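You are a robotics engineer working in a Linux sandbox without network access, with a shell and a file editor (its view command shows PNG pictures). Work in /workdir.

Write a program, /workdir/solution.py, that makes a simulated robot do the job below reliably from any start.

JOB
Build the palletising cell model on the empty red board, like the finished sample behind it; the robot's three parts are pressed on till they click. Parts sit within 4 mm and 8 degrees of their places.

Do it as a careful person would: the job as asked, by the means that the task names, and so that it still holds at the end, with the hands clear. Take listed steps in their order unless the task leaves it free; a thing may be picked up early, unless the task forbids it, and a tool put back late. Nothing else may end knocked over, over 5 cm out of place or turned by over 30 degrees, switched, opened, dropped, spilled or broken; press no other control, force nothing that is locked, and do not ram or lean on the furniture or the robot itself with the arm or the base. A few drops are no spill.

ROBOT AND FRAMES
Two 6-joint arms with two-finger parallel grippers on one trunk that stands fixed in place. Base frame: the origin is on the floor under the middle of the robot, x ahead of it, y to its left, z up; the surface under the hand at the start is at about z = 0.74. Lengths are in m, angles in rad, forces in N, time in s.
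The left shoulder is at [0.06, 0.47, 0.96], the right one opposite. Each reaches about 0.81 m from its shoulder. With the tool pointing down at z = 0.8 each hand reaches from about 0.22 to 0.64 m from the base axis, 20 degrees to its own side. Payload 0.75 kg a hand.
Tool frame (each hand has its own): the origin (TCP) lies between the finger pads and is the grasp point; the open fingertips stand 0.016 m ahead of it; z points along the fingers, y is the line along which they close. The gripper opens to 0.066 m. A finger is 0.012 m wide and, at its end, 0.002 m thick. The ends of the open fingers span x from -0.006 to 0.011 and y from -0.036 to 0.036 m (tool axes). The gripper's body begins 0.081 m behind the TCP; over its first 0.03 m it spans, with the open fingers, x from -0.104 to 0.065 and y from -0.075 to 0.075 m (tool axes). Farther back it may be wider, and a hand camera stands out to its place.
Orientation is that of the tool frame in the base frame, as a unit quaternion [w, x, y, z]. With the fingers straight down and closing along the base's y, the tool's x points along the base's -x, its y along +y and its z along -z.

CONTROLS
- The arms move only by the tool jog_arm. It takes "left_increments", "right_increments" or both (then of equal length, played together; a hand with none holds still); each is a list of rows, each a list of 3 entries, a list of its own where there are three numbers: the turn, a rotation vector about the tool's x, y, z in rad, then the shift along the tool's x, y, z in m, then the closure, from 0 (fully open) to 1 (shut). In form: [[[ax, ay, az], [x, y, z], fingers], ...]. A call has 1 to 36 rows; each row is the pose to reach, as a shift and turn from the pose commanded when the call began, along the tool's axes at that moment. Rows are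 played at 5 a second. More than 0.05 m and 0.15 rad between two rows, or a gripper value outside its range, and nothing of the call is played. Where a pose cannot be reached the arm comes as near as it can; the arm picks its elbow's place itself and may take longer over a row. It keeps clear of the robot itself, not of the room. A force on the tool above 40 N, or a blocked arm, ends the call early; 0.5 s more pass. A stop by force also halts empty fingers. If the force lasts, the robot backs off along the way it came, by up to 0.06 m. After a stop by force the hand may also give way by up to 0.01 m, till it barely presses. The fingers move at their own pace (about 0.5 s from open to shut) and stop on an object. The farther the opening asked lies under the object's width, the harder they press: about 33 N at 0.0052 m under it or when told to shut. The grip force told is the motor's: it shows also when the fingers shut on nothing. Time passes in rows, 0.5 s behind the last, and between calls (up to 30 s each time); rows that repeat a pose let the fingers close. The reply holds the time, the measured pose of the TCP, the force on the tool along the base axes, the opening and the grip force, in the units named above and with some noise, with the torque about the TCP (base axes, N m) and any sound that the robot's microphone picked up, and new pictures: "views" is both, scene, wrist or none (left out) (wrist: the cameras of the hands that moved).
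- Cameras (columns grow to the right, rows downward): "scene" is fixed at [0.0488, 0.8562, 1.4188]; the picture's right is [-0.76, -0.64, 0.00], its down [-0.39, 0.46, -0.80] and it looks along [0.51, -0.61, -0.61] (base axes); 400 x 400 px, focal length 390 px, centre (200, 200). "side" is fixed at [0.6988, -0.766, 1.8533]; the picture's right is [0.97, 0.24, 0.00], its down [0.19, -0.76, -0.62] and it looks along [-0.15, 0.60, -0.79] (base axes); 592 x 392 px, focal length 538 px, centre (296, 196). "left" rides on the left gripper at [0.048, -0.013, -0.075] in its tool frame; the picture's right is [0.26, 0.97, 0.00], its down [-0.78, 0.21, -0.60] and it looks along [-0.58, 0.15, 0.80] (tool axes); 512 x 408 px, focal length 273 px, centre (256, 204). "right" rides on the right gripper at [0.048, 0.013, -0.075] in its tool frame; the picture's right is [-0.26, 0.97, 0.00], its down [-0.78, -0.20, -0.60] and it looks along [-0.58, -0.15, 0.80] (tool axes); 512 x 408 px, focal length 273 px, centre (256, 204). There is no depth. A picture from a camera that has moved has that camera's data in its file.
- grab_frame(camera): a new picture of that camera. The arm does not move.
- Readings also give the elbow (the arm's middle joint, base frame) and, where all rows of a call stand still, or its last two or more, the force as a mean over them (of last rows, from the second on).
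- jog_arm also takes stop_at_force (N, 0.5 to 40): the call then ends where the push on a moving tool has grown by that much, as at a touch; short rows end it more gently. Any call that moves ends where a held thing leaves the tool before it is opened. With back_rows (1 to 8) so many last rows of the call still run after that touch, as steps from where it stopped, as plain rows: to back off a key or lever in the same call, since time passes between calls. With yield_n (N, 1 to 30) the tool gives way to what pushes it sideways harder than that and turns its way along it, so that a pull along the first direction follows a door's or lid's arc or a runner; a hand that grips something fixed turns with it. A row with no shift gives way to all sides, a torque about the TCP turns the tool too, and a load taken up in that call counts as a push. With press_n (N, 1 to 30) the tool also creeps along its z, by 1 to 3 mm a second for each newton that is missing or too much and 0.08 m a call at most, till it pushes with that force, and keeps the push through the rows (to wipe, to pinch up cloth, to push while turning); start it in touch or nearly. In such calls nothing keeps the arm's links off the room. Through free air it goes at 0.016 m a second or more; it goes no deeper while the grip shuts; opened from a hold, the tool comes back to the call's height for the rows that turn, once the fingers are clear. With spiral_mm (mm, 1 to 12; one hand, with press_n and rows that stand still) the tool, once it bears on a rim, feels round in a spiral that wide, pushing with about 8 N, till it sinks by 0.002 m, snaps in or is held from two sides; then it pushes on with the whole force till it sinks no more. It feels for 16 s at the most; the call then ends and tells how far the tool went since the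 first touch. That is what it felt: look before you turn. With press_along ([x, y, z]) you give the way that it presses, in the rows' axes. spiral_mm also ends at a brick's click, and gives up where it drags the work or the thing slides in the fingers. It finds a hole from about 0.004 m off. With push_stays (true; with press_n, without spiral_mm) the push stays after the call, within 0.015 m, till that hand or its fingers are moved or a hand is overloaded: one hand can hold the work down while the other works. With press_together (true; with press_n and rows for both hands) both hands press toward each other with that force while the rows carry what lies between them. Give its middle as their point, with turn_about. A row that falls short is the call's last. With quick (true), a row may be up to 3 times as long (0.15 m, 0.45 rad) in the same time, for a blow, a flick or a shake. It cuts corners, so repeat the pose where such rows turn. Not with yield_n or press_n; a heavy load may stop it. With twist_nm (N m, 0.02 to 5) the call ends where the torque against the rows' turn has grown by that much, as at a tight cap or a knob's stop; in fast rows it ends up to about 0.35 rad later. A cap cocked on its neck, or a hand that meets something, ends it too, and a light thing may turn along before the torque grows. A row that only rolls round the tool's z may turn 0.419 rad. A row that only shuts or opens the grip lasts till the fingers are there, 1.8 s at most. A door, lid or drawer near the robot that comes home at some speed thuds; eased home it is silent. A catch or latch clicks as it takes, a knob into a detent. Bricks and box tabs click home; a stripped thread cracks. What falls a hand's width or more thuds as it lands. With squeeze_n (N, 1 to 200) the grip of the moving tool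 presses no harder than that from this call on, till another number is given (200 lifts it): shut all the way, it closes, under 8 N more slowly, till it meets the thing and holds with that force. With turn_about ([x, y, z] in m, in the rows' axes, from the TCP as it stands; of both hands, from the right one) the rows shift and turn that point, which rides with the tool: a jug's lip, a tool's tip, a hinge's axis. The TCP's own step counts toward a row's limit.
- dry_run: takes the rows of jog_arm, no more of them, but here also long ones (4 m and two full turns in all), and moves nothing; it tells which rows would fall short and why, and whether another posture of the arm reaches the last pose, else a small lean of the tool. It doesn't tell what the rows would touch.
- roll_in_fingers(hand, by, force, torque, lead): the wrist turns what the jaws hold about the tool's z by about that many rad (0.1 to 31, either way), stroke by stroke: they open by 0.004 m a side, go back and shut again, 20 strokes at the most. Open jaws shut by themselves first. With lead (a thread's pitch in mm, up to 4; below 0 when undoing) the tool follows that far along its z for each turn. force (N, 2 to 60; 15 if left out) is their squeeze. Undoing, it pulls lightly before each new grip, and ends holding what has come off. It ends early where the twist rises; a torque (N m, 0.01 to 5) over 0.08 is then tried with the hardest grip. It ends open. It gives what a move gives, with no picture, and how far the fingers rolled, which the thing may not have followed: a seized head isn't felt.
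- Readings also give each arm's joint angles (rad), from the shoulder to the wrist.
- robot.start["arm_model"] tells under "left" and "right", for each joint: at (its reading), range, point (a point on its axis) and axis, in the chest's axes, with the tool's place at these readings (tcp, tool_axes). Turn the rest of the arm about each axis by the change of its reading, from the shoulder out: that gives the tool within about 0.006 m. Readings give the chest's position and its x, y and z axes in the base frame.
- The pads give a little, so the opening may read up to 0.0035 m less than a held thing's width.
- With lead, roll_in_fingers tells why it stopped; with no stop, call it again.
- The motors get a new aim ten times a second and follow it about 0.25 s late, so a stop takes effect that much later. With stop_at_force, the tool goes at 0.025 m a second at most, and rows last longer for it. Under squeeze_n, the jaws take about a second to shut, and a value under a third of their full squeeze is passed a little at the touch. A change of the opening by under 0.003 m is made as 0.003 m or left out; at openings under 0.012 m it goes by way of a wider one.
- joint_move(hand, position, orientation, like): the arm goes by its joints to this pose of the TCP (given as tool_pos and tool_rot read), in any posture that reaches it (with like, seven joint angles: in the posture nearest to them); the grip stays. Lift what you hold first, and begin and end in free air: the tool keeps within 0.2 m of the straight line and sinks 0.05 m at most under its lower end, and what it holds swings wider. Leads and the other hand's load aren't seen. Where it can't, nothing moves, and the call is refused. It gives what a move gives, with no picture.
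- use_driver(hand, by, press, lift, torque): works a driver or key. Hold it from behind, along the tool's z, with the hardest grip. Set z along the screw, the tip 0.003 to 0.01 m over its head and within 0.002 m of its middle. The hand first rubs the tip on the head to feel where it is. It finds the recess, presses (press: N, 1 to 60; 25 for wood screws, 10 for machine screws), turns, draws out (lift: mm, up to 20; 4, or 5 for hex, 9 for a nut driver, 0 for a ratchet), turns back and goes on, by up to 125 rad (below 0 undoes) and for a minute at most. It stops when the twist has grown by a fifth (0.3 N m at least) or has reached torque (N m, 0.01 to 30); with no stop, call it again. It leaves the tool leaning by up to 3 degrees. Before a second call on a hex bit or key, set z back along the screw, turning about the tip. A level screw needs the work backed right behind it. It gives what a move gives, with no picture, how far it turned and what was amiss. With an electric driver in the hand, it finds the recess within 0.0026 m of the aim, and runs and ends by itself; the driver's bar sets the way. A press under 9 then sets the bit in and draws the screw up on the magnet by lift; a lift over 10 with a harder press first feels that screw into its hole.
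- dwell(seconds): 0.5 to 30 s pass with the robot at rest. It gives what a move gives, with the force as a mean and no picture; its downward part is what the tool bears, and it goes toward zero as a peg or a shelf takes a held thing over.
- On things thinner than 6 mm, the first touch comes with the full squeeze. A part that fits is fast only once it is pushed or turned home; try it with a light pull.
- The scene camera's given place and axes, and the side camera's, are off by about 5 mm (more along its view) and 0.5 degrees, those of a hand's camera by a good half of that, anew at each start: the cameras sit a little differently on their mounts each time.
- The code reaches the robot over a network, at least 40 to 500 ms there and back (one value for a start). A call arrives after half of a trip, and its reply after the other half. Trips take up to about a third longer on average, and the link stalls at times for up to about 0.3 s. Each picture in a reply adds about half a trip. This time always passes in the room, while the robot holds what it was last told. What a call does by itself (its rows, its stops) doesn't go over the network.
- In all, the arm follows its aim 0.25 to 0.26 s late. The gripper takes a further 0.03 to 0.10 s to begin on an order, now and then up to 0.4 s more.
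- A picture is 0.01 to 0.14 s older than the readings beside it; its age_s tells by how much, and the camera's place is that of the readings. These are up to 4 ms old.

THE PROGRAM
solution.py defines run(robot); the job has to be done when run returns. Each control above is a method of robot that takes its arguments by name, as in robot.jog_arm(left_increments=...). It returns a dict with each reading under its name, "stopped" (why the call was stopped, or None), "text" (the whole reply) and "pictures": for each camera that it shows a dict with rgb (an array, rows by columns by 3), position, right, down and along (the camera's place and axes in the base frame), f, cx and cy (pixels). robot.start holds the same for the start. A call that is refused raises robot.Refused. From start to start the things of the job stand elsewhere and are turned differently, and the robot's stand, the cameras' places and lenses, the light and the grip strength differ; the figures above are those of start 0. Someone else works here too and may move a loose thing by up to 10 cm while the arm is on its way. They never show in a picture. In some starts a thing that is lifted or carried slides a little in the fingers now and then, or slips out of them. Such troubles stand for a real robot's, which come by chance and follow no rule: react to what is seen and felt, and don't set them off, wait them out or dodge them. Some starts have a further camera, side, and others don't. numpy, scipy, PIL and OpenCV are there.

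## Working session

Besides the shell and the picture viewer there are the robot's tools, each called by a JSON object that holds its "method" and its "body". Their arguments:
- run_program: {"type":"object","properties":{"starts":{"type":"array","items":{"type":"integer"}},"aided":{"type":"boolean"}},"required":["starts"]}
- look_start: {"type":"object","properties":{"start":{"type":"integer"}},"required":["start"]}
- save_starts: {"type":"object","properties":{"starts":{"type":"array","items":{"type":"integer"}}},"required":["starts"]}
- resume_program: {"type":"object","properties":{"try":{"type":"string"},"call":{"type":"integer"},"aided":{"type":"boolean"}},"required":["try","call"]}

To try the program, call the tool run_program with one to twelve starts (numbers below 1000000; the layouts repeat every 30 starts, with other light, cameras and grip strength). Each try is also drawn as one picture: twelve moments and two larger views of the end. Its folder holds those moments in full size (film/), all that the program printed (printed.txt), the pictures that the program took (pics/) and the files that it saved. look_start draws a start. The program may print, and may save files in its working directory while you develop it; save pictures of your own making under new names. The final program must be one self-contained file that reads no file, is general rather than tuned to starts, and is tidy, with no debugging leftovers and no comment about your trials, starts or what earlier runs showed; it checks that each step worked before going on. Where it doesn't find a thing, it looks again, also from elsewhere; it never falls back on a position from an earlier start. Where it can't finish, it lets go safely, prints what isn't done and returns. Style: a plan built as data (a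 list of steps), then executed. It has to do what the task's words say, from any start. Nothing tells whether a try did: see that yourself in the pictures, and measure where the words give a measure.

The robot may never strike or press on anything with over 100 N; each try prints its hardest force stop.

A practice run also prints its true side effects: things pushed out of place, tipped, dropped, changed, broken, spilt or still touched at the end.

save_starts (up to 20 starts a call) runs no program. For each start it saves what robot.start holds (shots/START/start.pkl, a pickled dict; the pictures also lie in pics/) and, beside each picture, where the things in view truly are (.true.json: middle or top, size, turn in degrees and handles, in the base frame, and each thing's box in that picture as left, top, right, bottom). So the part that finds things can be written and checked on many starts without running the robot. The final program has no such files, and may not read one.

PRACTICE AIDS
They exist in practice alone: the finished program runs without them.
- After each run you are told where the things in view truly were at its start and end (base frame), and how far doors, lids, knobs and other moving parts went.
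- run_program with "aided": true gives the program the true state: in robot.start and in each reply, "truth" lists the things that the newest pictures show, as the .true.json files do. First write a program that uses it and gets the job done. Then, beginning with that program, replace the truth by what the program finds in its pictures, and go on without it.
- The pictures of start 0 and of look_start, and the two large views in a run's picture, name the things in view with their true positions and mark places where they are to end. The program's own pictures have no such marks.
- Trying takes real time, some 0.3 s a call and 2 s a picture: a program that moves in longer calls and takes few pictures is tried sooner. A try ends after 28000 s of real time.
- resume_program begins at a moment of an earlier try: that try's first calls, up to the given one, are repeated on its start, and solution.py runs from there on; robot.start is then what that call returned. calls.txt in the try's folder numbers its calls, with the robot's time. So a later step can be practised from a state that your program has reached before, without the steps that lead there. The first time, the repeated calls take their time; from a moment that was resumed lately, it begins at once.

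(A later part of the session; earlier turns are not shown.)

```bash
cd /workdir; cat src/a_geom.py src/b_vision.py src/c_search.py
```

```text
import contextlib
import copy
import functools
import itertools
import math
from collections import Counter, namedtuple

import cv2
import numpy as np
from scipy.linalg import block_diag
from scipy.spatial import ConvexHull
from scipy.spatial.transform import Rotation

MM = 0.001
DEG = math.pi / 180
X, Y, Z = np.eye(3)


class Trouble(Exception):
    """A move or a check did not work out; the step is taken up again from a new look."""


class Stuck(Exception):
    """There is no way to go on."""


# ---------------------------------------------------------------- poses

def rot(vector):
    return cv2.Rodrigues(np.asarray(vector, float))[0]


def rot_y(a):
    c, s = math.cos(a), math.sin(a)
    return np.array([[c, 0, s], [0, 1, 0], [-s, 0, c]])


def rot_z(a):
    c, s = math.cos(a), math.sin(a)
    return np.array([[c, -s, 0], [s, c, 0], [0, 0, 1]])


def rotvec(R):
    return Rotation.from_matrix(R).as_rotvec()


def pose(R=np.eye(3), p=(0, 0, 0)):
    T = np.eye(4)
    T[:3, :3], T[:3, 3] = R, p
    return T


def inv(T):
    return pose(T[:3, :3].T, -T[:3, :3].T @ T[:3, 3])


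def apply(T, points):
    return points @ T[:3, :3].T + T[:3, 3]


def shifted(T, offset):
    return pose(T[:3, :3], T[:3, 3] + offset)


def nudged(T, twist):
    """T turned about its own origin by twist[:3] and shifted by twist[3:], in base axes."""
    return pose(rot(twist[:3]) @ T[:3, :3], T[:3, 3] + twist[3:])


def twist_between(A, B):
    return np.r_[rotvec(B[:3, :3] @ A[:3, :3].T), B[:3, 3] - A[:3, 3]]


def blend(A, B, t):
    return nudged(A, t * twist_between(A, B))


def unit(v):
    return v / (np.linalg.norm(v, axis=-1, keepdims=True) + 1e-12)


def norm(v):
    return float(np.linalg.norm(v))


def skew(v):
    return np.array([[0, -v[2], v[1]], [v[2], 0, -v[0]], [-v[1], v[0], 0]])


def turn_onto(a, b):
    """The smallest rotation that takes the direction a to b."""
    axis = np.cross(a, b)
    if norm(axis) < 1e-9:
        return np.eye(3) if a @ b > 0 else rot(math.pi * unit(np.cross(a, [0.6, 0.48, 0.64])))
    return rot(unit(axis) * math.atan2(norm(axis), a @ b))


def wrap(a):
    return (a + math.pi) % (2 * math.pi) - math.pi


# ---------------------------------------------------------------- shapes

# Brightness, redness and yellowness of each paint, counted from the table's: lit, shaded, and how much it varies.
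PAINTS = {
    "unknown": ((0, 0, 0), (0, 0, 0), 0), "finger": ((0, 0, 0), (0, 0, 0), 0),
    "table": ((0.05, 0, 0), (-0.7, 0, -0.03), 1), "red": ((-0.08, 0.65, -0.33), (-0.8, 0.58, -0.33), 2),
    "slate": ((-0.25, -0.21, -0.36), (-0.85, -0.19, -0.35), 1.2), "black": ((-0.7, -0.2, -0.34), (-1.6, -0.13, -0.29), 1.4),
    "cream": ((0.5, -0.16, -0.17), (-0.3, -0.11, -0.15), 1), "grey": ((0.48, -0.19, -0.24), (-0.35, -0.14, -0.19), 1),
    "cheese": ((0.34, -0.01, 0.06), (-0.35, 0.12, 0.3), 1.2), "yellow": ((0.1, -0.01, 0.72), (-0.85, 0.03, 0.85), 2.5),
    "white": ((0.55, -0.18, -0.3), (-0.2, -0.16, -0.27), 1), "green": ((0, -0.75, 0.35), (-0.5, -0.7, 0.3), 3),
    "amber": ((0.1, 0.17, 0.7), (-0.4, 0.25, 0.8), 2), "steel": ((0.4, -0.2, -0.33), (-0.5, -0.19, -0.33), 1.2),
}
PAINT = {name: i for i, name in enumerate(PAINTS)}


def ring(r, n=24):
    a = np.arange(n) * 2 * math.pi / n
    return r * np.c_[np.cos(a), np.sin(a)]


def oblong(x, y, key=0.0):
    """A rectangle's corners, anticlockwise; key cuts the corner at +x, -y."""
    x, y = x / 2, y / 2
    cut = [(x - key, -y), (x, key - y)] if key else [(x, -y)]
    return np.array([(x, y), (-x, y), (-x, -y)] + cut)


def grown(outline, by):
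    along = unit(np.roll(outline, -1, 0) - outline)
    out = np.c_[along[:, 1], -along[:, 0]]
    before = np.roll(out, 1, 0)
    return outline + by * (out + before) / (1 + (out * before).sum(1, keepdims=True))


def loft(*levels):
    return np.vstack([np.c_[outline, np.full(len(outline), z)] for outline, z in levels])


def prism(outline, z0, z1):
    return loft((outline, z0), (outline, z1))


def across(outline, half):
    """A prism along y whose outline is given in x and z."""
    return prism(np.asarray(outline, float), -half, half)[:, [0, 2, 1]]


def box(x0, x1, y0, y1, z0, z1):
    return np.array(list(itertools.product((x0, x1), (y0, y1), (z0, z1))), float)


def walls(inner, thick, z0, z1, lead, drop):
    """The wall round a hole, as convex pieces; its mouth at z1 has a lead-in."""
    outer = grown(inner, thick)
    levels = [(inner, z0), (outer, z0), (outer, z1), (grown(inner, lead), z1),
              (inner, z1 - math.copysign(drop, z1 - z0))]
    return [loft(*[(o[[i - 1, i]], z) for o, z in levels]) for i in range(len(inner))]


def painted(paint, pieces, at=(0, 0)):
    return [(paint, p + [at[0], at[1], 0]) for p in pieces]


class Shape:
    """A union of convex pieces, each given as a paint and corners in mm."""

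    def __init__(self, pieces):
        self.paint = np.array([PAINT[paint] for paint, _ in pieces])
        self.pieces = [corners * MM for _, corners in pieces]
        self.corners = np.vstack(self.pieces)
        stops = np.cumsum([len(corners) for corners in self.pieces])
        self.slices = [slice(stop - len(corners), stop) for stop, corners in zip(stops, self.pieces)]
        planes, edges, first = [], [], 0
        for k, corners in enumerate(self.pieces):
            hull = ConvexHull(corners)
            faces = hull.equations
            alike = np.abs(faces[:, None] - faces[None]).max(2) < 1e-6
            planes.append(faces[np.unique(alike.argmax(1))])
            for f, others in enumerate(hull.neighbors):
                for corner, g in enumerate(others):
                    if g > f and not alike[f, g]:
                        ends = np.delete(hull.simplices[f], corner) + first
                        edges.append([*ends, k, *faces[f, :3], *faces[g, :3]])
            first += len(corners)
        self.planes = planes
        edges = np.array(edges)
        self.ends, self.edge_piece = edges[:, :2].astype(int), edges[:, 2].astype(int)
        self.sides = edges[:, 3:].reshape(-1, 2, 3)
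        self.sharp = (self.sides[:, 0] * self.sides[:, 1]).sum(1) < math.cos(35 * DEG)
        self.low = np.array([c.min(0) for c in self.pieces])
        self.high = np.array([c.max(0) for c in self.pieces])
        self.middle = (self.corners.min(0) + self.corners.max(0)) / 2
        self.radius = np.linalg.norm(self.corners - self.middle, axis=1).max()

    def skin(self, spacing):
        """Points all over the surface, about that far apart."""
        points = []
        for corners in self.pieces:
            for a, b, c in corners[ConvexHull(corners).simplices]:
                n = math.ceil(2 * max(norm(b - a), norm(c - a), norm(c - b)) / spacing)
                i, j = np.tril_indices(n + 1)
                points.append(a + np.outer(i - j, b - a) / n + np.outer(j, c - a) / n)
        points = np.vstack(points)
        cells = np.round(points / spacing).astype(int)
        outer_first = np.argsort(-np.linalg.norm(points - self.middle, axis=1))
        return points[outer_first[np.unique(cells[outer_first], axis=0, return_index=True)[1]]]

    def cast(self, origin, rays):
        """Where rays from origin first meet the shape: depth, paint and surface normal."""
        depth, paint, normal = np.full(len(rays), np.inf), np.zeros(len(rays), int), np.zeros_like(rays)
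        to = (self.low + self.high) / 2 - origin
        reach = (to ** 2).sum(1) - ((self.high - self.low) ** 2).sum(1) / 4
        towards = unit(rays) @ to.T
        near = (reach < 0) | (towards > np.sqrt(np.maximum(reach, 0)))
        for k in np.flatnonzero(near.any(0)):
            i, planes = np.flatnonzero(near[:, k]), self.planes[k]
            rate = rays[i] @ planes[:, :3].T + 1e-15
            t = -(planes[:, :3] @ origin + planes[:, 3]) / rate
            entering = np.where(rate < 0, t, -np.inf)
            enter = entering.max(1)
            hit = (enter > 0) & (enter < np.where(rate > 0, t, np.inf).min(1)) & (enter < depth[i])
            i = i[hit]
            depth[i], paint[i], normal[i] = enter[hit], self.paint[k], planes[entering[hit].argmax(1), :3]
        return depth, paint, normal

    def distance(self, points, limit):
        """A lower bound of each point's distance from the shape (negative inside), up to limit."""
        out = np.full(len(points), limit)
        close = np.flatnonzero(((points - self.middle) ** 2).sum(1) < (self.radius + limit) ** 2)
        points = points[close]
        for planes, low, high in zip(self.planes, self.low, self.high):
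            apart = np.maximum(low - points, points - high).max(1)
            near = apart < limit
            if near.any():
                i = close[near]
                d = (points[near] @ planes[:, :3].T + planes[:, 3]).max(1)
                out[i] = np.minimum(out[i], np.maximum(d, apart[near]))
        return out


# ---------------------------------------------------------------- seeing edges

TABLE_Z = 0.74
TO_TONES = np.array([[1 / 3, 1, 0], [1 / 3, -1, 1], [1 / 3, 0, -1]], np.float32)
TELLING = 1 / np.array([0.25, 0.07, 0.09], np.float32)
PAINT_TONES = np.array([np.add(lit, shaded) / 2 for lit, shaded, _ in PAINTS.values()]) * TELLING
PAINT_TONES[PAINT["table"], 0] = 0
Outline = namedtuple("Outline", "points normals contrast weight due where")
Match = namedtuple("Match", "pose share count info pull")


class Picture:
    """One picture, with the camera's pose as it is believed to be."""

    def __init__(self, data):
        self.rgb = np.asarray(data["rgb"], np.uint8)
        axes = np.array([data["right"], data["down"], data["along"]], float).T
        self.camera = pose(Rotation.from_matrix(axes).as_matrix(), data["position"])
        self.f = data["f"]
        self.centre = np.array([data["cx"], data["cy"]]) - 0.5
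        self.size = np.array(self.rgb.shape[1::-1])

    def project(self, points):
        p = apply(inv(self.camera), points)
        return p[..., :2] / np.maximum(p[..., 2:], 1e-3) * self.f + self.centre, p[..., 2]

    def rays(self, pixels):
        return np.c_[(pixels - self.centre) / self.f, np.ones(len(pixels))] @ self.camera[:3, :3].T

    def on_level(self, pixels, z):
        rays = self.rays(pixels)
        return self.camera[:3, 3] + rays * ((z - self.camera[2, 3]) / np.minimum(rays[:, 2:], -1e-3))

    def inside(self, pixels, margin=3):
        return ((pixels >= margin) & (pixels <= self.size - 1 - margin)).all(-1)

    def sample(self, pixels, image):
        pixels = pixels.astype(np.float32)
        return cv2.remap(image, pixels[..., 0], pixels[..., 1], cv2.INTER_LINEAR, borderMode=cv2.BORDER_REPLICATE)

    def cast(self, pixels, scene):
        """What a scene of (shape, pose) shows at these pixels: depth, paint, normal, index."""
        rays, eye = self.rays(pixels), self.camera[:3, 3]
        paint = np.where(-rays[:, 2] * 0.7 > eye[2] - TABLE_Z, PAINT["table"], PAINT["unknown"])
        depth, normal, index = np.full(len(rays), 9.0), np.tile(Z, (len(rays), 1)), np.full(len(rays), -1)
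        for k, (shape, T) in enumerate(scene):
            d, p, n = shape.cast(apply(inv(T), eye), rays @ T[:3, :3])
            hit = d < depth
            depth[hit], paint[hit], normal[hit], index[hit] = d[hit], p[hit], n[hit] @ T[:3, :3].T, k
        return depth, paint, normal, index


def outline(picture, shape, T, others, step=3.0):
    """Points on the shape's edges that show in the picture, and the change of colour due there."""
    eye = apply(inv(T), picture.camera[:3, 3])
    a, b = shape.corners[shape.ends[:, 0]], shape.corners[shape.ends[:, 1]]
    facing = (shape.sides * (eye - a)[:, None]).sum(2) > 0
    (pa, za), (pb, zb) = picture.project(apply(T, a)), picture.project(apply(T, b))
    length = np.minimum(np.linalg.norm(pb - pa, axis=1), 900)
    used = ((facing[:, 0] != facing[:, 1]) | (shape.sharp & facing[:, 0])) & (np.maximum(za, zb) > 0.02)
    counts = np.where(used & (length > 0.7), np.maximum(1, np.round(length / step)), 0).astype(int)
    edge = np.repeat(np.arange(len(a)), counts)
    t = (np.arange(len(edge)) - np.repeat(np.cumsum(counts) - counts, counts) + 0.5) / counts[edge]
    points = a[edge] + t[:, None] * (b - a)[edge]
    pixels, depth = picture.project(apply(T, points))
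    along = unit(picture.project(apply(T, points + 1e-3 * (b - a)[edge]))[0] - pixels)
    keep = np.flatnonzero(picture.inside(pixels) & (depth > 0.02))
    normals = np.c_[along[:, 1], -along[:, 0]]
    scene = [(shape, T)] + list(others)

    def both_sides(offset):
        sides = pixels[keep] + offset * np.array([-1, 1])[:, None, None] * normals[keep]
        return [v.reshape(2, len(keep), *v.shape[1:]) for v in picture.cast(sides.reshape(-1, 2), scene)]

    d, paint, n, index = both_sides(0.03)
    gap = np.abs(d - depth[keep])
    apart = (paint[0] != paint[1]) | ((n[0] * n[1]).sum(1) < math.cos(35 * DEG)) | (gap.max(0) > 6 * MM)
    real = apart & (gap.min(0) < 1.5 * MM) & (d.min(0) > depth[keep] - 1.5 * MM) & (index == 0).any(0)
    keep, paint = keep[real], paint[:, real]
    _, wide, _, index = both_sides(1.5)
    known = (wide != PAINT["unknown"]).all(0) & (wide != PAINT["finger"]).all(0)
    contrast = (PAINT_TONES[wide[1]] - PAINT_TONES[wide[0]]) * known[:, None]
    contrast[(wide == PAINT["steel"]).any(0), 0] = 0
    due = np.where(known, np.minimum(0.4 + 0.08 * np.linalg.norm(contrast, axis=1), 0.75), 0.55)
    weight = np.where(paint[0] == paint[1], 0.35, 1.0) * np.where((wide == paint).all(0), 1.0, 0.3)
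    weight *= np.minimum(1, length[edge[keep]] / counts[edge[keep]] / step)
    if PAINT["finger"] not in shape.paint:
        weight[(wide == PAINT["finger"]).any(0)] = 0
    ok = weight > 0
    keep = keep[ok]
    return Outline(points[keep], normals[keep], contrast[ok], weight[ok], due[ok], (edge[keep], t[keep]))


HUE_FIRST = np.eye(3) - 0.55 / 3


def edge_peaks(picture, pixels, normals, contrast, reach, most=4):
    """The best steps of colour across each outline point: their offsets and merits (0 to 1)."""
    t = np.arange(-reach - 1.5, reach + 1.51, 0.5)
    line = pixels[:, None] + t[None, :, None] * normals[:, None]
    side = np.c_[-normals[:, 1], normals[:, 0]][:, None]
    squared = np.square(picture.rgb, dtype=np.float32)
    profile = sum(picture.sample(line + s * side, squared) for s in (-1, 0, 1)) / 3
    step = (profile[:, 4:] + profile[:, 3:-1] - profile[:, 1:-3] - profile[:, :-4]) / 2
    level = np.sqrt(profile[:, 2:-2])
    light, change = np.linalg.norm(step @ HUE_FIRST, axis=2), step / (2 * level + 1)
    size = np.linalg.norm(change @ HUE_FIRST, axis=2)
    in_any_light = unit(contrast[:, None] + np.outer([-2, 0, 2], X))
    agree = (unit(change / (level + 12) @ TO_TONES * TELLING) @ in_any_light.swapaxes(1, 2)).max(2)
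    gate = np.where(np.linalg.norm(contrast, axis=1, keepdims=True) > 2.2, np.clip(1.6 * agree, 0.03, 1), 0.75)
    merit = gate * size ** 2 / (size ** 2 + (3 + 0.06 * level.mean(2)) ** 2)
    left, mid, right = light[:, :-2], light[:, 1:-1], light[:, 2:]
    size = size[:, 1:-1] * ((mid > left) & (mid >= right))
    merit = merit[:, 1:-1] * (size > 2.5) * np.sqrt(size / (size.max(1, keepdims=True) + 1e-6))
    offset = t[3:-3] + 0.25 * np.clip((right - left) / np.maximum(2 * mid - left - right, 1e-6), -1, 1)
    best = np.argsort(-merit, axis=1)[:, :most]
    return np.take_along_axis(offset, best, 1), np.take_along_axis(merit, best, 1)


def edge_slopes(picture, T, points, normals):
    """How far each point moves along its normal (pixels) for a twist of T."""
    world = apply(T, points)
    p = apply(inv(picture.camera), world)
    pull = np.c_[normals, -(normals * p[:, :2]).sum(1) / p[:, 2]] * (picture.f / p[:, 2:]) @ picture.camera[:3, :3].T
    return np.c_[np.cross(world - T[:3, 3], pull), pull]


def soft_choice(offsets, merits, at, sigma):
    """The offset each point is drawn to and how surely, with steps farther than sigma fading."""
    miss = offsets - at[:, None]
    w = merits * np.exp(-0.5 * (miss / sigma) ** 2)
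    total = w.sum(1)
    return (w * miss).sum(1) / (total + 1e-9), total / (total + 0.15)


def fit(picture, shape, T, cov, others, reach=12, start=None):
    """The pose at which the shape's edges lie on the picture's, given a prior pose and covariance."""
    prior, stiffness = T, np.linalg.inv(cov)
    T = T if start is None else start
    stages = [r for r in (24, 12, 6) if r <= reach] + [3, 2]
    for r in stages:
        line = outline(picture, shape, T, others, 3.0 if r <= 3 else 5.0)
        if len(line.points) < 8:
            return Match(T, 0.0, 0.0, np.zeros((6, 6)), np.zeros(6))
        origin = picture.project(apply(T, line.points))[0]
        offsets, merits = edge_peaks(picture, origin, line.normals, line.contrast, r + 1)
        trust = line.weight / max(1.0, math.sqrt(line.weight.sum() / 12))
        for sigma in np.geomspace(r / 2, r / 4, 6):
            at = ((picture.project(apply(T, line.points))[0] - origin) * line.normals).sum(1)
            miss, sure = soft_choice(offsets, merits, at, sigma)
            J = edge_slopes(picture, T, line.points, line.normals)
            w = trust * sure / (0.6 * sigma) ** 2
            info = J.T @ (w[:, None] * J)
            T = nudged(T, np.linalg.solve(info + stiffness, J.T @ (w * miss) - stiffness @ twist_between(prior, T)))
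    leeway = np.hypot(0.8, 0.15 * MM * picture.f / picture.project(apply(T, line.points))[1])
    found = (merits * np.exp(-0.5 * ((offsets - at[:, None]) / leeway[:, None]) ** 2)).max(1)
    share = np.average(np.minimum(found / line.due, 1), weights=line.weight * line.due)
    temper = np.linalg.inv(np.eye(6) + info @ model_doubt(picture, T, apply(T, line.points)))
    pull = (info + stiffness) @ twist_between(prior, T)
    return Match(T, float(share), float(line.weight.sum()), temper @ info, temper @ pull)


def model_doubt(picture, T, points):
    """The error that no number of edge points averages out, as the model and the blur are not exact."""
    centre = points.mean(0)
    sight = centre - picture.camera[:3, 3]
    size = max(norm(np.cross(points, unit(sight)).std(0)), 0.003)
    slip = 0.1 * MM + 0.15 * norm(sight) / picture.f
    return spread(slip / size, slip * np.array([0.7, 0.7, 0.7 * norm(sight) / size]), turn_onto(Z, unit(sight)), centre - T[:3, 3])


def spread(turn, shift, axes=np.eye(3), pivot=(0, 0, 0)):
    """The covariance of a twist, from spreads about and along axes at a pivot (seen from the origin)."""
    A = np.block([[axes, np.zeros((3, 3))], [skew(pivot) @ axes, axes]])
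    return A @ np.diag(np.r_[np.ones(3) * turn, np.ones(3) * shift] ** 2) @ A.T


# ---------------------------------------------------------------- seeing colours

def tones(rgb):
    """Brightness, redness and yellowness, on scales that shade and colour cast only shift."""
    return np.log(np.asarray(rgb, np.float32) + 12) @ TO_TONES


KIN = (("cream", "grey"), ("grey", "cream"), ("grey", "white"), ("white", "grey"), ("black", "slate"), ("black", "steel"),
       ("slate", "steel"), ("slate", "black"))
TABLE_TONE = np.array([4.82, 0.19, 0.3], np.float32)
TONE_SPREAD = np.array([0.09, 0.03, 0.04], np.float32)


def table_tones(seen):
    """The tone that the bare table has, or would have, at each pixel."""
    small = cv2.resize(seen, (64, 51), interpolation=cv2.INTER_AREA)
    field = np.broadcast_to(TABLE_TONE, small.shape)
    for blur, allowed in ((30, (0.25, 0.06, 0.07)), (7, (0.18, 0.03, 0.035)), (4, (0.09, 0.025, 0.03))):
        weight = np.exp(-0.5 * (((small - field) / np.float32(allowed)) ** 2).sum(2, keepdims=True))
        total = cv2.GaussianBlur(weight, (0, 0), blur)[..., None] + 0.02
        field = field + cv2.GaussianBlur(weight * (small - field), (0, 0), blur) / total
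    return cv2.resize(field, seen.shape[1::-1])


@functools.lru_cache(maxsize=1)
def likeness(picture):
    """For each paint, how well each pixel's colour goes with it (0 to 1), between its lit and shaded tone."""
    seen = tones(cv2.GaussianBlur(np.float32(picture.rgb), (0, 0), 0.7))
    seen -= table_tones(seen)
    apart = np.full((len(PAINTS), *seen.shape[:2]), 1e4, np.float32)
    for paint, (lit, shaded, wider) in list(PAINTS.items())[2:]:
        scale = 1 / (TONE_SPREAD * np.float32([1, wider, wider ** 1.5]))
        off, span = (seen - np.float32(lit)) * scale, np.float32(np.subtract(shaded, lit)) * scale
        along = off @ span / (span @ span)
        apart[PAINT[paint]] = np.einsum("ijk,ijk->ij", off, off) - (span @ span) * (along ** 2 - (along - np.clip(along, 0, 1)) ** 2)
    apart = np.sqrt(np.maximum(apart, 0) + 1)
    like = np.exp(apart.min(0) - apart)
    for paint, kin in KIN:
        like[PAINT[paint]] = np.maximum(like[PAINT[paint]], 0.85 * np.exp(apart.min(0) - apart[PAINT[kin]]))
    return like


def sketch(picture, scene, canvas, corner=(0, 0)):
    """Paints a scene of (shape, pose) on the canvas, far pieces first."""
    pieces = []
    for shape, T in scene:
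        pixels, depth = picture.project(apply(T, shape.corners))
        pixels = np.clip((pixels - corner) * 8, -40000, 40000).astype(np.int32)
        for paint, part in zip(shape.paint, shape.slices):
            if depth[part].max() > 0.02:
                pieces.append((depth[part].max(), paint, pixels[part]))
    for _, paint, pixels in sorted(pieces, key=lambda piece: -piece[0]):
        cv2.fillConvexPoly(canvas, cv2.convexHull(pixels), int(paint), cv2.LINE_8, 3)
    return canvas


class Backdrop:
    """What a picture should show of the known scene, and how well its colours bear that out."""

    def __init__(self, picture, scene, shrink=1):
        self.picture, self.scene, self.like = picture, scene, likeness(picture)
        if shrink > 1:
            self.picture = picture = copy.copy(picture)
            picture.f, picture.size = picture.f / shrink, picture.size // shrink
            picture.centre = (picture.centre + 0.5) / shrink - 0.5
            self.like = np.array([cv2.resize(layer, picture.size, interpolation=cv2.INTER_AREA) for layer in self.like])
        self.paints = sketch(picture, scene, np.full(picture.size[::-1], PAINT["table"], np.uint8))
        self.usual = np.take_along_axis(self.like, self.paints[None], 0)[0]
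        self.covered = cv2.dilate(np.uint8(self.paints == PAINT["finger"]), np.ones((3, 3), np.uint8)) > 0

    def blobs(self, paint):
        """Patches of that paint that the scene does not account for: their pixels, largest first."""
        near = np.ones((5, 5), np.uint8)
        strange = (self.like[paint] > 0.7) & (self.usual < 0.4) & ~cv2.dilate(np.uint8(self.covered), near).astype(bool)
        for shown in np.unique(self.paints):
            strange &= ~((cv2.dilate(np.uint8(self.paints == shown), near) > 0) & (self.like[shown] > 0.6))
        strange = cv2.morphologyEx(np.uint8(strange), cv2.MORPH_OPEN, np.ones((3, 3), np.uint8))
        count, labels = cv2.connectedComponents(cv2.dilate(strange, near))
        rows, columns = np.nonzero(strange)
        patches = [np.c_[columns, rows][labels[rows, columns] == k] for k in range(1, count)]
        return sorted([patch for patch in patches if len(patch) > 25], key=len, reverse=True)

    def slide(self, shape, guesses, reach):
        """Each guessed pose, slid to where its colours match best, as (score, share of it that matches, pose)."""
        picture, eye, margin = self.picture, self.picture.camera[:3, 3], reach + 100
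        far = norm(apply(guesses[0], shape.middle) - eye)
        nearer = [(s, T) for s, T in self.scene if norm(apply(T, s.middle) - eye) < far and 0.02 < s.high.max(0)[2]
                  and s.radius < 0.1]
        shown = (sketch(picture, nearer, np.zeros_like(self.paints)) == 0) & ~self.covered
        paints = np.unique(shape.paint)
        gain = [np.pad((self.like[k] - self.usual) * shown, margin) for k in paints]
        stray, found = np.maximum(np.max(gain, 0), 0), []
        for T in guesses:
            pixels = picture.project(apply(T, shape.corners))[0]
            low = np.maximum(pixels.min(0) - 5, -99).astype(int)
            high = np.minimum(pixels.max(0) + 6, picture.size + 99).astype(int)
            if (high - low).min() < 4:
                continue
            drawn = sketch(picture, [(shape, T)], np.zeros((high - low)[::-1], np.uint8), low)
            rim = (cv2.dilate(drawn, np.ones((7, 7), np.uint8)) > 0) & (drawn == 0)
            window = tuple(slice(low[i] + margin - reach, high[i] + margin + reach) for i in (1, 0))
            layers = [(g, drawn == k) for g, k in zip(gain, paints)] + [(stray, -1.0 * rim)]
            score = sum(cv2.matchTemplate(g[window], t.astype(np.float32), cv2.TM_CCORR) for g, t in layers if t.any())
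            _, best, _, at = cv2.minMaxLoc(np.float32(score))
            middle = apply(T, shape.middle)
            pixel, depth = picture.project(middle[None])
            pixel = pixel + at - reach
            there = picture.on_level(pixel, middle[2])[0] if eye[2] > middle[2] + 0.05 else eye + picture.rays(pixel)[0] * depth
            found.append((best, best / max(1, (drawn > 0).sum()), shifted(T, there - middle)))
        return sorted(found, key=lambda f: -f[0])


def colour_evidence(picture, shape, poses, others):
    """For poses that look much alike: how well the pixels in which they differ go with each."""
    corners = picture.project(apply(poses[0], shape.corners))[0]
    low, high = np.maximum(corners.min(0) - 8, 1), np.minimum(corners.max(0) + 8, picture.size - 2)
    step = max(1, int((high - low).max() / 90))
    grid = np.stack(np.meshgrid(*[np.arange(int(a), int(b), step) for a, b in zip(low, high)]), -1).reshape(-1, 2)
    if not len(grid):
        return np.zeros(len(poses))
    paints = np.array([picture.cast(grid.astype(float), [(shape, T)] + others)[1] for T in poses])
    telling = (paints != paints[0]).any(0) & (paints != PAINT["unknown"]).all(0) & (paints != PAINT["finger"]).all(0)
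    return likeness(picture)[paints[:, telling], grid[telling, 1], grid[telling, 0]].sum(1) * step
```

```bash
cd /workdir; cat src/d_models.py src/e_kinematics.py src/f_belief.py
```

```text
# ---------------------------------------------------------------- what the things look like (mm)

def at(x=0.0, y=0.0, z=0.0, yaw=0.0):
    return pose(rot_z(yaw * DEG), np.array([x, y, z]) * MM)


def moved(pieces, T):
    return [(paint, apply(T, corners * MM) / MM) for paint, corners in pieces]


def chamfered(outline, z0, z1, below, above):
    return loft((grown(outline, -below), z0), (outline, z0 + below), (outline, z1 - above), (grown(outline, -above), z1))


def door_mark(outline, x, z):
    return across(outline + [x, z], 0.04) - [0, 15.98, 0]


WHEEL = painted("cheese", [loft(*[(ring(r, 32), z) for r, z in (
    (17.3, 0), (18.75, 3), (20.2, 7), (20.5, 12), (20.2, 17), (18.75, 21), (17.3, 24))])])
POST = painted("black", [chamfered(ring(4.95, 16), 0, 100, 0.9, 0)])
BEACON = painted("white", [chamfered(ring(6.05, 16), 0, 70, 0.9, 0)]) + [
    (paint, prism(ring(7.5, 16), z, z + 10)) for paint, z in (("green", 70), ("amber", 80), ("red", 90))]
PALLET = painted("black", [chamfered(oblong(56, 96), 0, 3, 0.8, 0), prism(oblong(56, 96), 11.2, 16)] + [
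    box(-28, 28, y0, y1, 3, 11.2) for y0, y1 in ((-48, -32), (-8, 8), (32, 48))])
FENCE = painted("yellow", [chamfered(oblong(78, 8.9), 0, 15.9, 1.1, 0), prism(oblong(78, 8.9), 72.1, 82),
                           box(-39, -32.2, -4.45, 4.45, 15.9, 72.1), box(32.2, 39, -4.45, 4.45, 15.9, 72.1)])
CABINET = (painted("grey", [chamfered(oblong(50, 32), 0, 86, 1.3, 0.7)])
           + painted("red", [door_mark(ring(5.7, 16), 11.1, 71.85)])
           + painted("black", [door_mark(oblong(2.95, 15.5), -17.1, 54.2)]
                     + [door_mark(oblong(26, 2), 3.65, 41.4 - 4.19 * i) for i in range(6)]))
BASE = (painted("black", [chamfered(oblong(46, 46, 9), 0, 13.6, 0.6, 0.7),
                          loft((ring(20.9), 13.6), (ring(18.95), 35.1), (ring(18.1), 35.9))])
        + painted("steel", [chamfered(oblong(15.9, 15.9, 4), 35.9, 47, 0, 1)]))
UPPER_ARM = (
    painted("cream", walls(oblong(16.9, 16.9, 4.2), 7, 12.2, 0, 1, 2.9) + [
        prism(ring(19.05), 12.2, 24.1), loft((oblong(29.4, 25.4), 24.1), (oblong(25.4, 25.4), 50)),
        loft((oblong(23.7, 19.4), 50), (oblong(23, 19.4) - [9.8, 0], 101.8))])
    + painted("black", [across(ring(10.9, 20) + [0, 40], 17.1)])
    + painted("steel", [chamfered(oblong(15.9, 12, 4), 101.8, 113, 0, 1)], (-9.8, 0)))
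FOREARM = (
    painted("cream", walls(oblong(16.9, 13.2, 4.2), 5, 12.7, 0, 0.9, 2.9) + [
        across([(-13.5, 12.7), (13.4, 12.7), (28.9, 47.7), (-13.5, 43.8)], 11.1),
        across([(20, 31.5), (120, 36.7), (120, 48.8), (30, 47.8)], 7.6),
        across(ring(9, 16) + [120, 42], 9.1), prism(ring(5.5, 12) + [120, 0], 34, 42)])
    + painted("black", [across(ring(9, 20) + [0, 30.1], 14.4), box(-27.6, -10, -8.9, 8.9, 20.5, 39.8),
                        box(115.1, 124.9, -18, 18, 11.2, 15.2)])
    + painted("steel", [prism(ring(4.8, 12), 15.2, 34)], (120, 0))
    + [piece for y in (-12.6, 12.6) for piece in
       painted("red", [loft((ring(5.2, 12), 0), (ring(2, 12), 4.5))], (120, y))
       + painted("amber", [prism(ring(1.8, 8), 4.5, 11.2)], (120, y))])

DECK = 16.0
MAGAZINE, PALLET_SEAT, BASE_SEAT, CABINET_SEAT, BEACON_SEAT = (-115, -45), (98, -35), (-12, -35), (-128, 72), (138, 90)
POST_SEATS = [np.add(MAGAZINE, 27.2 * rot_z(a * DEG)[:2, 0]) for a in (90, 210, 330)]
FENCE_SEATS = [(-40, 92, 0), (58, 92, 0), (154, 22, 90)]
FENCE_SLOT = painted("slate", walls(oblong(78.9, 9.8), 2.9, 0, 10.1, 1.3, 2.7))
BOARD = (
    painted("black", [prism(oblong(338.8, 218.6), 0, DECK - 0.2)])
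    + painted("red", [prism(oblong(338.8, 218.6), DECK - 0.2, DECK)])
    + moved(painted("slate", [prism(ring(17.9), 0, 14.3)], MAGAZINE)
            + painted("slate", walls(ring(6.5, 12), 3, 0, 14, 0.9, 1.5), BEACON_SEAT)
            + painted("slate", walls(oblong(46.9, 46.9, 9.3), 2.9, 0, 10.1, 1.3, 2.2), BASE_SEAT)
            + painted("slate", walls(oblong(56.8, 96.8), 3, 0, 5, 1.4, 2.1), PALLET_SEAT)
            + painted("slate", walls(oblong(51, 33), 2.85, 0, 10.2, 1.2, 2), CABINET_SEAT)
            + [p for seat in POST_SEATS for p in painted("slate", walls(ring(5.5, 12), 3, 0, 14.1, 0.9, 1.5), seat)]
            + [p for x, y, yaw in FENCE_SEATS for p in moved(FENCE_SLOT, at(x, y, 0, yaw))], at(z=DECK)))

RACK_DECK = 8.0
FENCE_RACK_SLOTS = [at(0, y, RACK_DECK) for y in (-50, 0, 50)]
FENCE_RACK = painted("slate", [prism(oblong(99.5, 149.5), 0, RACK_DECK)]) + [
    p for slot in FENCE_RACK_SLOTS for p in moved(FENCE_SLOT, slot)]
ROD_RACK_SLOTS = [at(x, 0, RACK_DECK) for x in (-72, -24, 24, 72)]
ROD_RACK = painted("slate", [prism(oblong(189, 43), 0, RACK_DECK)]) + [
    p for slot in ROD_RACK_SLOTS for p in moved(painted("slate", walls(ring(6.9, 12), 2.3, 0, 14, 1, 1.7)), slot)]
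PLINTH_HEIGHT = 70.0
PLINTH = painted("white", [prism(oblong(360, 240), -PLINTH_HEIGHT, 0)])


def finger_pieces(opening):
    blade = np.array([(x, y, 15.55) for x in (8.76, -1.18) for y in (-0.1, 1.56)]
                     + [(-27.3, 7, -58.5), (-27.3, 24, -58.5), (20.9, 5.2, -43.5), (20.9, 26.5, -43.5)])
    root = np.vstack([across(ring(11.5, 12) + [17.4, -51.8], 9) + [0, 16, 0], box(-27, 18, 9, 26, -70, -69)])
    return [("finger", (piece + [0, opening / MM / 2, 0]) * [1, side, 1]) for side in (1, -1) for piece in (blade, root)]


HAND_BODY = painted("finger", [box(-28, 28, -76, 76, -122, -69), box(-105, -28, -24, 24, -135, -78),
                               box(28, 66, -30, 30, -125, -82), box(-40, 40, -40, 40, -215, -122)])


# ---------------------------------------------------------------- the arms' geometry

SIDES = {"left": -1.0, "right": 1.0}
UPPER_LINK, FORE_LINK, HAND_LINK, ELBOW_OFFSET = 0.3059, 0.300, 0.200, 0.1965
JOINT_LOW = np.array([-3.054, -1.815, 0.035, -3.054, -1.832, -3.054])
JOINT_HIGH = np.array([3.054, 1.221, 3.106, 3.054, 2.199, 3.054])
FULL_OPENING = 0.066
Links = namedtuple("Links", "tool origins axes")


def shoulder(side):
    return np.array([0.06, -0.47 * side, 0.96])


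def links(side, q):
    """The tool's pose and each joint's place and axis, for the joint angles q."""
    waist = rot_z(side * q[0])
    fore = waist @ rot_y(q[1] + q[2])
    rolled = fore @ rot_z(side * q[3])
    R = rolled @ rot_y(q[4]) @ rot_z(side * q[5])
    top = shoulder(side)
    elbow = top + UPPER_LINK * waist @ rot_y(q[1] + ELBOW_OFFSET)[:, 2]
    wrist = elbow + FORE_LINK * fore[:, 2]
    return Links(pose(R, wrist + HAND_LINK * R[:, 2]), np.array([top, top, elbow, wrist, wrist, wrist]),
                 np.array([side * Z, waist[:, 1], waist[:, 1], side * fore[:, 2], rolled[:, 1], side * R[:, 2]]))


def jacobian(chain):
    return np.vstack([chain.axes.T, np.cross(chain.axes, chain.tool[:3, 3] - chain.origins).T])


def weight_torques(chain):
    """The torque that the arm's own weight puts on each joint."""
    elbow, wrist = chain.origins[2:4]
    hand = wrist + 0.1 * chain.tool[:3, 2]
    torques = np.zeros(6)
    for place, mass, joints in ((elbow, 0.6, 2), (wrist, 0.6, 3), (hand, 0.8, 6), (hand - 0.05 * chain.tool[:3, 0], 0.25, 6)):
        arm = place - chain.origins[:joints]
        torques[:joints] += 9.8 * mass * (arm[:, 0] * chain.axes[:joints, 1] - arm[:, 1] * chain.axes[:joints, 0])
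    return torques


def solve_joints(side, T):
    """Joint angles for tool poses (any leading axes), for both wrist postures; nan where out of reach."""
    R = T[..., :3, :3]
    w = T[..., :3, 3] - HAND_LINK * R[..., 2] - shoulder(side)
    c = ((w ** 2).sum(-1) - UPPER_LINK ** 2 - FORE_LINK ** 2) / (2 * UPPER_LINK * FORE_LINK)
    bend = np.arccos(np.where(np.abs(c) < 1, c, np.nan))
    turn = np.arctan2(w[..., 1], w[..., 0])
    lean = np.arctan2(np.hypot(w[..., 0], w[..., 1]), w[..., 2]) - np.arctan2(FORE_LINK * np.sin(bend), UPPER_LINK + FORE_LINK * c)
    ct, st, cp, sp = (v[..., None] for v in (np.cos(turn), np.sin(turn), np.cos(lean + bend), np.sin(lean + bend)))
    out, sideways = ct * R[..., 0, :] + st * R[..., 1, :], ct * R[..., 1, :] - st * R[..., 0, :]
    first, last = cp * out - sp * R[..., 2, :], sp * out + cp * R[..., 2, :]
    return np.stack([np.stack([
        side * turn, lean - ELBOW_OFFSET, bend + ELBOW_OFFSET,
        side * np.arctan2(flip * sideways[..., 2], flip * first[..., 2]), flip * np.arccos(np.clip(last[..., 2], -1, 1)),
        side * np.arctan2(flip * last[..., 1], -flip * last[..., 0])], -1) for flip in (1, -1)], -2)


def nearest_joints(side, T, near):
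    q = solve_joints(side, T)
    q = near + wrap(q - near)
    return q[np.argmin(np.abs(q - near).sum(1))]


def joint_room(q):
    """How far the joints are from their limits; the elbow has to stay a little bent."""
    return np.nan_to_num(np.minimum(np.minimum(q - JOINT_LOW, JOINT_HIGH - q).min(-1), q[..., 2] - ELBOW_OFFSET - 0.12), nan=-1)


def nominal_mount(side):
    yaw, pitch = 14.85 * DEG, 36.62 * DEG
    right = np.array([-side * math.sin(yaw), math.cos(yaw), 0])
    along = np.array([-math.sin(pitch) * math.cos(yaw), -side * math.sin(pitch) * math.sin(yaw), math.cos(pitch)])
    return pose(np.array([right, np.cross(along, right), along]).T, [0.0482, side * 0.0128, -0.0744])


@functools.lru_cache(maxsize=None)
def fingers(millimetres):
    return Shape(finger_pieces(millimetres * MM))


def find_mount(side, pictures):
    """Where a hand's camera sits, from the outline of the open fingers in its pictures."""
    shape, here, nominal = fingers(66), np.eye(4), nominal_mount(side)
    picture = copy.copy(pictures[0])
    picture.camera = nominal

    def blades(step):
        line = outline(picture, shape, here, [], step)
        keep = (line.weight > 0.7) & (shape.edge_piece[line.where[0]] % 2 == 0)
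        pixels = picture.project(line.points[keep])[0]
        inward = picture.cast(pixels + line.normals[keep], [(shape, here)])[3] == 0
        return line.points[keep], pixels, line.normals[keep] * np.where(inward, -1, 1)[:, None]

    points, _, normals = blades(8.0)
    shifts = np.array(list(itertools.product(np.arange(-8, 8.1, 0.8), repeat=3))) * MM
    pixels = picture.project(points[None] - shifts[:, None])[0]
    score = -0.003 * len(pictures) * ((shifts / (3 * MM)) ** 2).sum(1)
    for shot in pictures:
        grey = cv2.GaussianBlur(np.log(shot.rgb.max(2) + np.float32(10)), (0, 0), 1.5)
        score += np.tanh(2 * (shot.sample(pixels + 2 * normals, grey) - shot.sample(pixels - 2 * normals, grey))).mean(1)
    offset = np.r_[0, 0, 0, shifts[score.argmax()]]
    stiffness = np.linalg.inv(spread(0.25 * DEG, 3 * MM))
    for r in (5, 4, 3, 2, 2, 1.5, 1.5):
        picture.camera = nudged(nominal, offset)
        points, pixels, normals = blades(4.0)
        pull = edge_slopes(picture, here, points, normals)[:, 3:]
        J = -np.c_[np.cross(points - picture.camera[:3, 3], pull), pull]
        H, g = stiffness.copy(), -stiffness @ offset
        for shot in pictures:
            steps = edge_peaks(shot, pixels, normals, np.tile(-PAINT_TONES[PAINT["black"]], (len(pixels), 1)), int(r) + 2)
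            miss, sure = soft_choice(*steps, np.zeros(len(pixels)), r / 2)
            w = 1.2 * sure / r ** 2 / len(pictures)
            H, g = H + J.T @ (w[:, None] * J), g + J.T @ (w * miss)
        offset = offset + np.linalg.solve(H, g)
    return nudged(nominal, offset)


# ---------------------------------------------------------------- what is believed, and how surely

def both(R):
    return np.kron(np.eye(2), R)


def lever(offset):
    """Takes a twist about one point to the same twist about a point at that offset."""
    return np.block([[np.eye(3), np.zeros((3, 3))], [-skew(offset), np.eye(3)]])


class Belief:
    """One Kalman filter over the errors of both arms, the cameras and all things."""

    def __init__(self):
        self.members, self.sizes, self.cov = [], [], np.zeros((0, 0))

    def slot(self, member):
        k = self.members.index(member)
        return sum(self.sizes[:k]) + np.arange(self.sizes[k])

    def add(self, member, cov):
        self.members.append(member)
        self.sizes.append(len(cov))
        self.cov = block_diag(self.cov, cov)

    def remove(self, member):
        rows, k = self.slot(member), self.members.index(member)
        self.cov = np.delete(np.delete(self.cov, rows, 0), rows, 1)
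        del self.members[k], self.sizes[k]

    def columns(self, member, block):
        A = np.zeros((len(block), len(self.cov)))
        A[:, self.slot(member)] = block
        return A

    def doubt(self, A):
        return A @ self.cov @ A.T

    def learn(self, A, info, pull):
        """Takes in a measurement of A @ errors, given as information matrix and vector."""
        gain = self.cov @ A.T
        temper = np.linalg.inv(np.eye(len(A)) + info @ A @ gain)
        self.cov -= gain @ temper @ info @ gain.T
        self.cov = (self.cov + self.cov.T) / 2
        for member, change in zip(self.members, np.split(gain @ temper @ pull, np.cumsum(self.sizes))):
            member.correct(change)


class Frame:
    """A pose in the belief. It rides with its parent (a hand or another frame), if it has one."""

    def __init__(self, belief, T, cov, parent=None):
        self.belief, self.parent = belief, parent
        self.local = inv(parent.pose) @ T if parent else T
        belief.add(self, both(T[:3, :3]).T @ cov @ both(T[:3, :3]))

    @property
    def pose(self):
        return self.parent.pose @ self.local if self.parent else self.local

    def correct(self, change):
        self.local = self.local @ pose(rot(change[:3]), change[3:])

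    def slopes(self):
        T = self.pose
        return self.belief.columns(self, both(T[:3, :3])) + slopes_at(self.parent, T[:3, 3])

    def attach(self, parent):
        """From now on it rides with that parent."""
        T, rows, cov = self.pose, self.belief.slot(self), self.belief.cov
        A = both(T[:3, :3]).T @ (self.slopes() - slopes_at(parent, T[:3, 3]))
        cov[rows] = A @ cov
        cov[:, rows] = cov @ A.T
        self.parent, self.local = parent, inv(parent.pose) @ T if parent else T

    def loosen(self, cov):
        """It may have moved by that much."""
        rows, R = self.belief.slot(self), both(self.pose[:3, :3])
        self.belief.cov[np.ix_(rows, rows)] += R.T @ cov @ R

    def turn(self, T):
        """It is the same pose, but counted in axes that are turned by T."""
        rows, cov, A = self.belief.slot(self), self.belief.cov, both(T[:3, :3]).T
        cov[rows] = A @ cov[rows]
        cov[:, rows] = cov[:, rows] @ A.T
        self.local = self.local @ T

    def put(self, T, cov, parent=None):
        """Forgets where it was."""
        self.belief.remove(self)
        Frame.__init__(self, self.belief, T, cov, parent)


def slopes_at(frame, point):
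    """How a point that rides with the frame twists for each error in the belief."""
    return lever(point - frame.pose[:3, 3]) @ frame.slopes() if frame else 0.0


class Calibration:
    """How the hand truly lies, given the joint readings.

    Its state: joint offsets, flex under the arm's weight, a twist of the whole arm,
    a twist of the hand, and a remainder that holds only near the last posture.
    """
    SPREAD = np.r_[[0.022] * 6, 0, 0.002, 0.004, 0.015, 0.01, 0.02, [0.035] * 3, [0.01] * 3,
                   [0.008] * 3, [0.002] * 3, [0.004] * 3, [0.001] * 3]
    REMAINDER = slice(24, 30)

    def __init__(self, belief, side):
        self.belief, self.side, self.pivot = belief, side, np.array([0.4, -0.2 * side, 0.9])
        self.state = np.zeros(30)
        belief.add(self, np.diag(self.SPREAD ** 2))

    def correct(self, change):
        self.state += change

    def frames(self):
        s = self.state
        return nudged(pose(p=self.pivot), s[12:18]) @ pose(p=-self.pivot), pose(rot(s[18:21]), s[21:24])

    def tool(self, q):
        s, (whole, hand) = self.state, self.frames()
        bent = q + s[:6] + s[6:12] * weight_torques(links(self.side, q))
        return nudged(whole @ links(self.side, bent).tool @ hand, s[self.REMAINDER])

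    def slopes(self, q):
        chain = links(self.side, q)
        J, R, whole = jacobian(chain), chain.tool[:3, :3], lever(chain.tool[:3, 3] - self.pivot)
        return self.belief.columns(self, np.hstack([J, J * weight_torques(chain), whole, both(R), np.eye(6)]))

    def postures(self, T):
        """Roughly the joint readings that put the tool at the poses T."""
        whole, hand = self.frames()
        typical = self.state[:6] + self.state[6:12] * [0, 9, 5, 0, 0.2, 0]
        return solve_joints(self.side, inv(whole) @ T @ inv(hand)) - typical

    def joints(self, T, q):
        """From the readings q to those that put the tool at T close by; at a joint's limit the tool leans instead."""
        weight = np.r_[[0.1] * 3, [1] * 3]
        low, high = JOINT_LOW + 0.025, JOINT_HIGH - 0.025
        low[2] = ELBOW_OFFSET - self.state[2] + 0.1
        for _ in range(4):
            J, miss = jacobian(links(self.side, q)) * weight[:, None], twist_between(self.tool(q), T) * weight
            step, free = np.zeros(6), np.ones(6, bool)
            for _ in range(2):
                step[free] = np.linalg.solve(J.T[free] @ J[:, free] + 1e-5 * np.eye(free.sum()),
                                             J.T[free] @ (miss - J[:, ~free] @ step[~free]))
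                free &= (q + step > low) & (q + step < high)
                step = np.clip(q + step, low, high) - q
            q = q + step * min(1.0, 0.3 / (np.abs(step).max() + 1e-9))
        return q

    def moved_by(self, distance):
        keep = math.exp(-distance / 0.6)
        rows, cov = self.belief.slot(self)[self.REMAINDER], self.belief.cov
        self.state[self.REMAINDER] *= keep
        cov[rows] *= keep
        cov[:, rows] *= keep
        cov[rows, rows] += (1.03 - keep ** 2) * self.SPREAD[self.REMAINDER] ** 2
```

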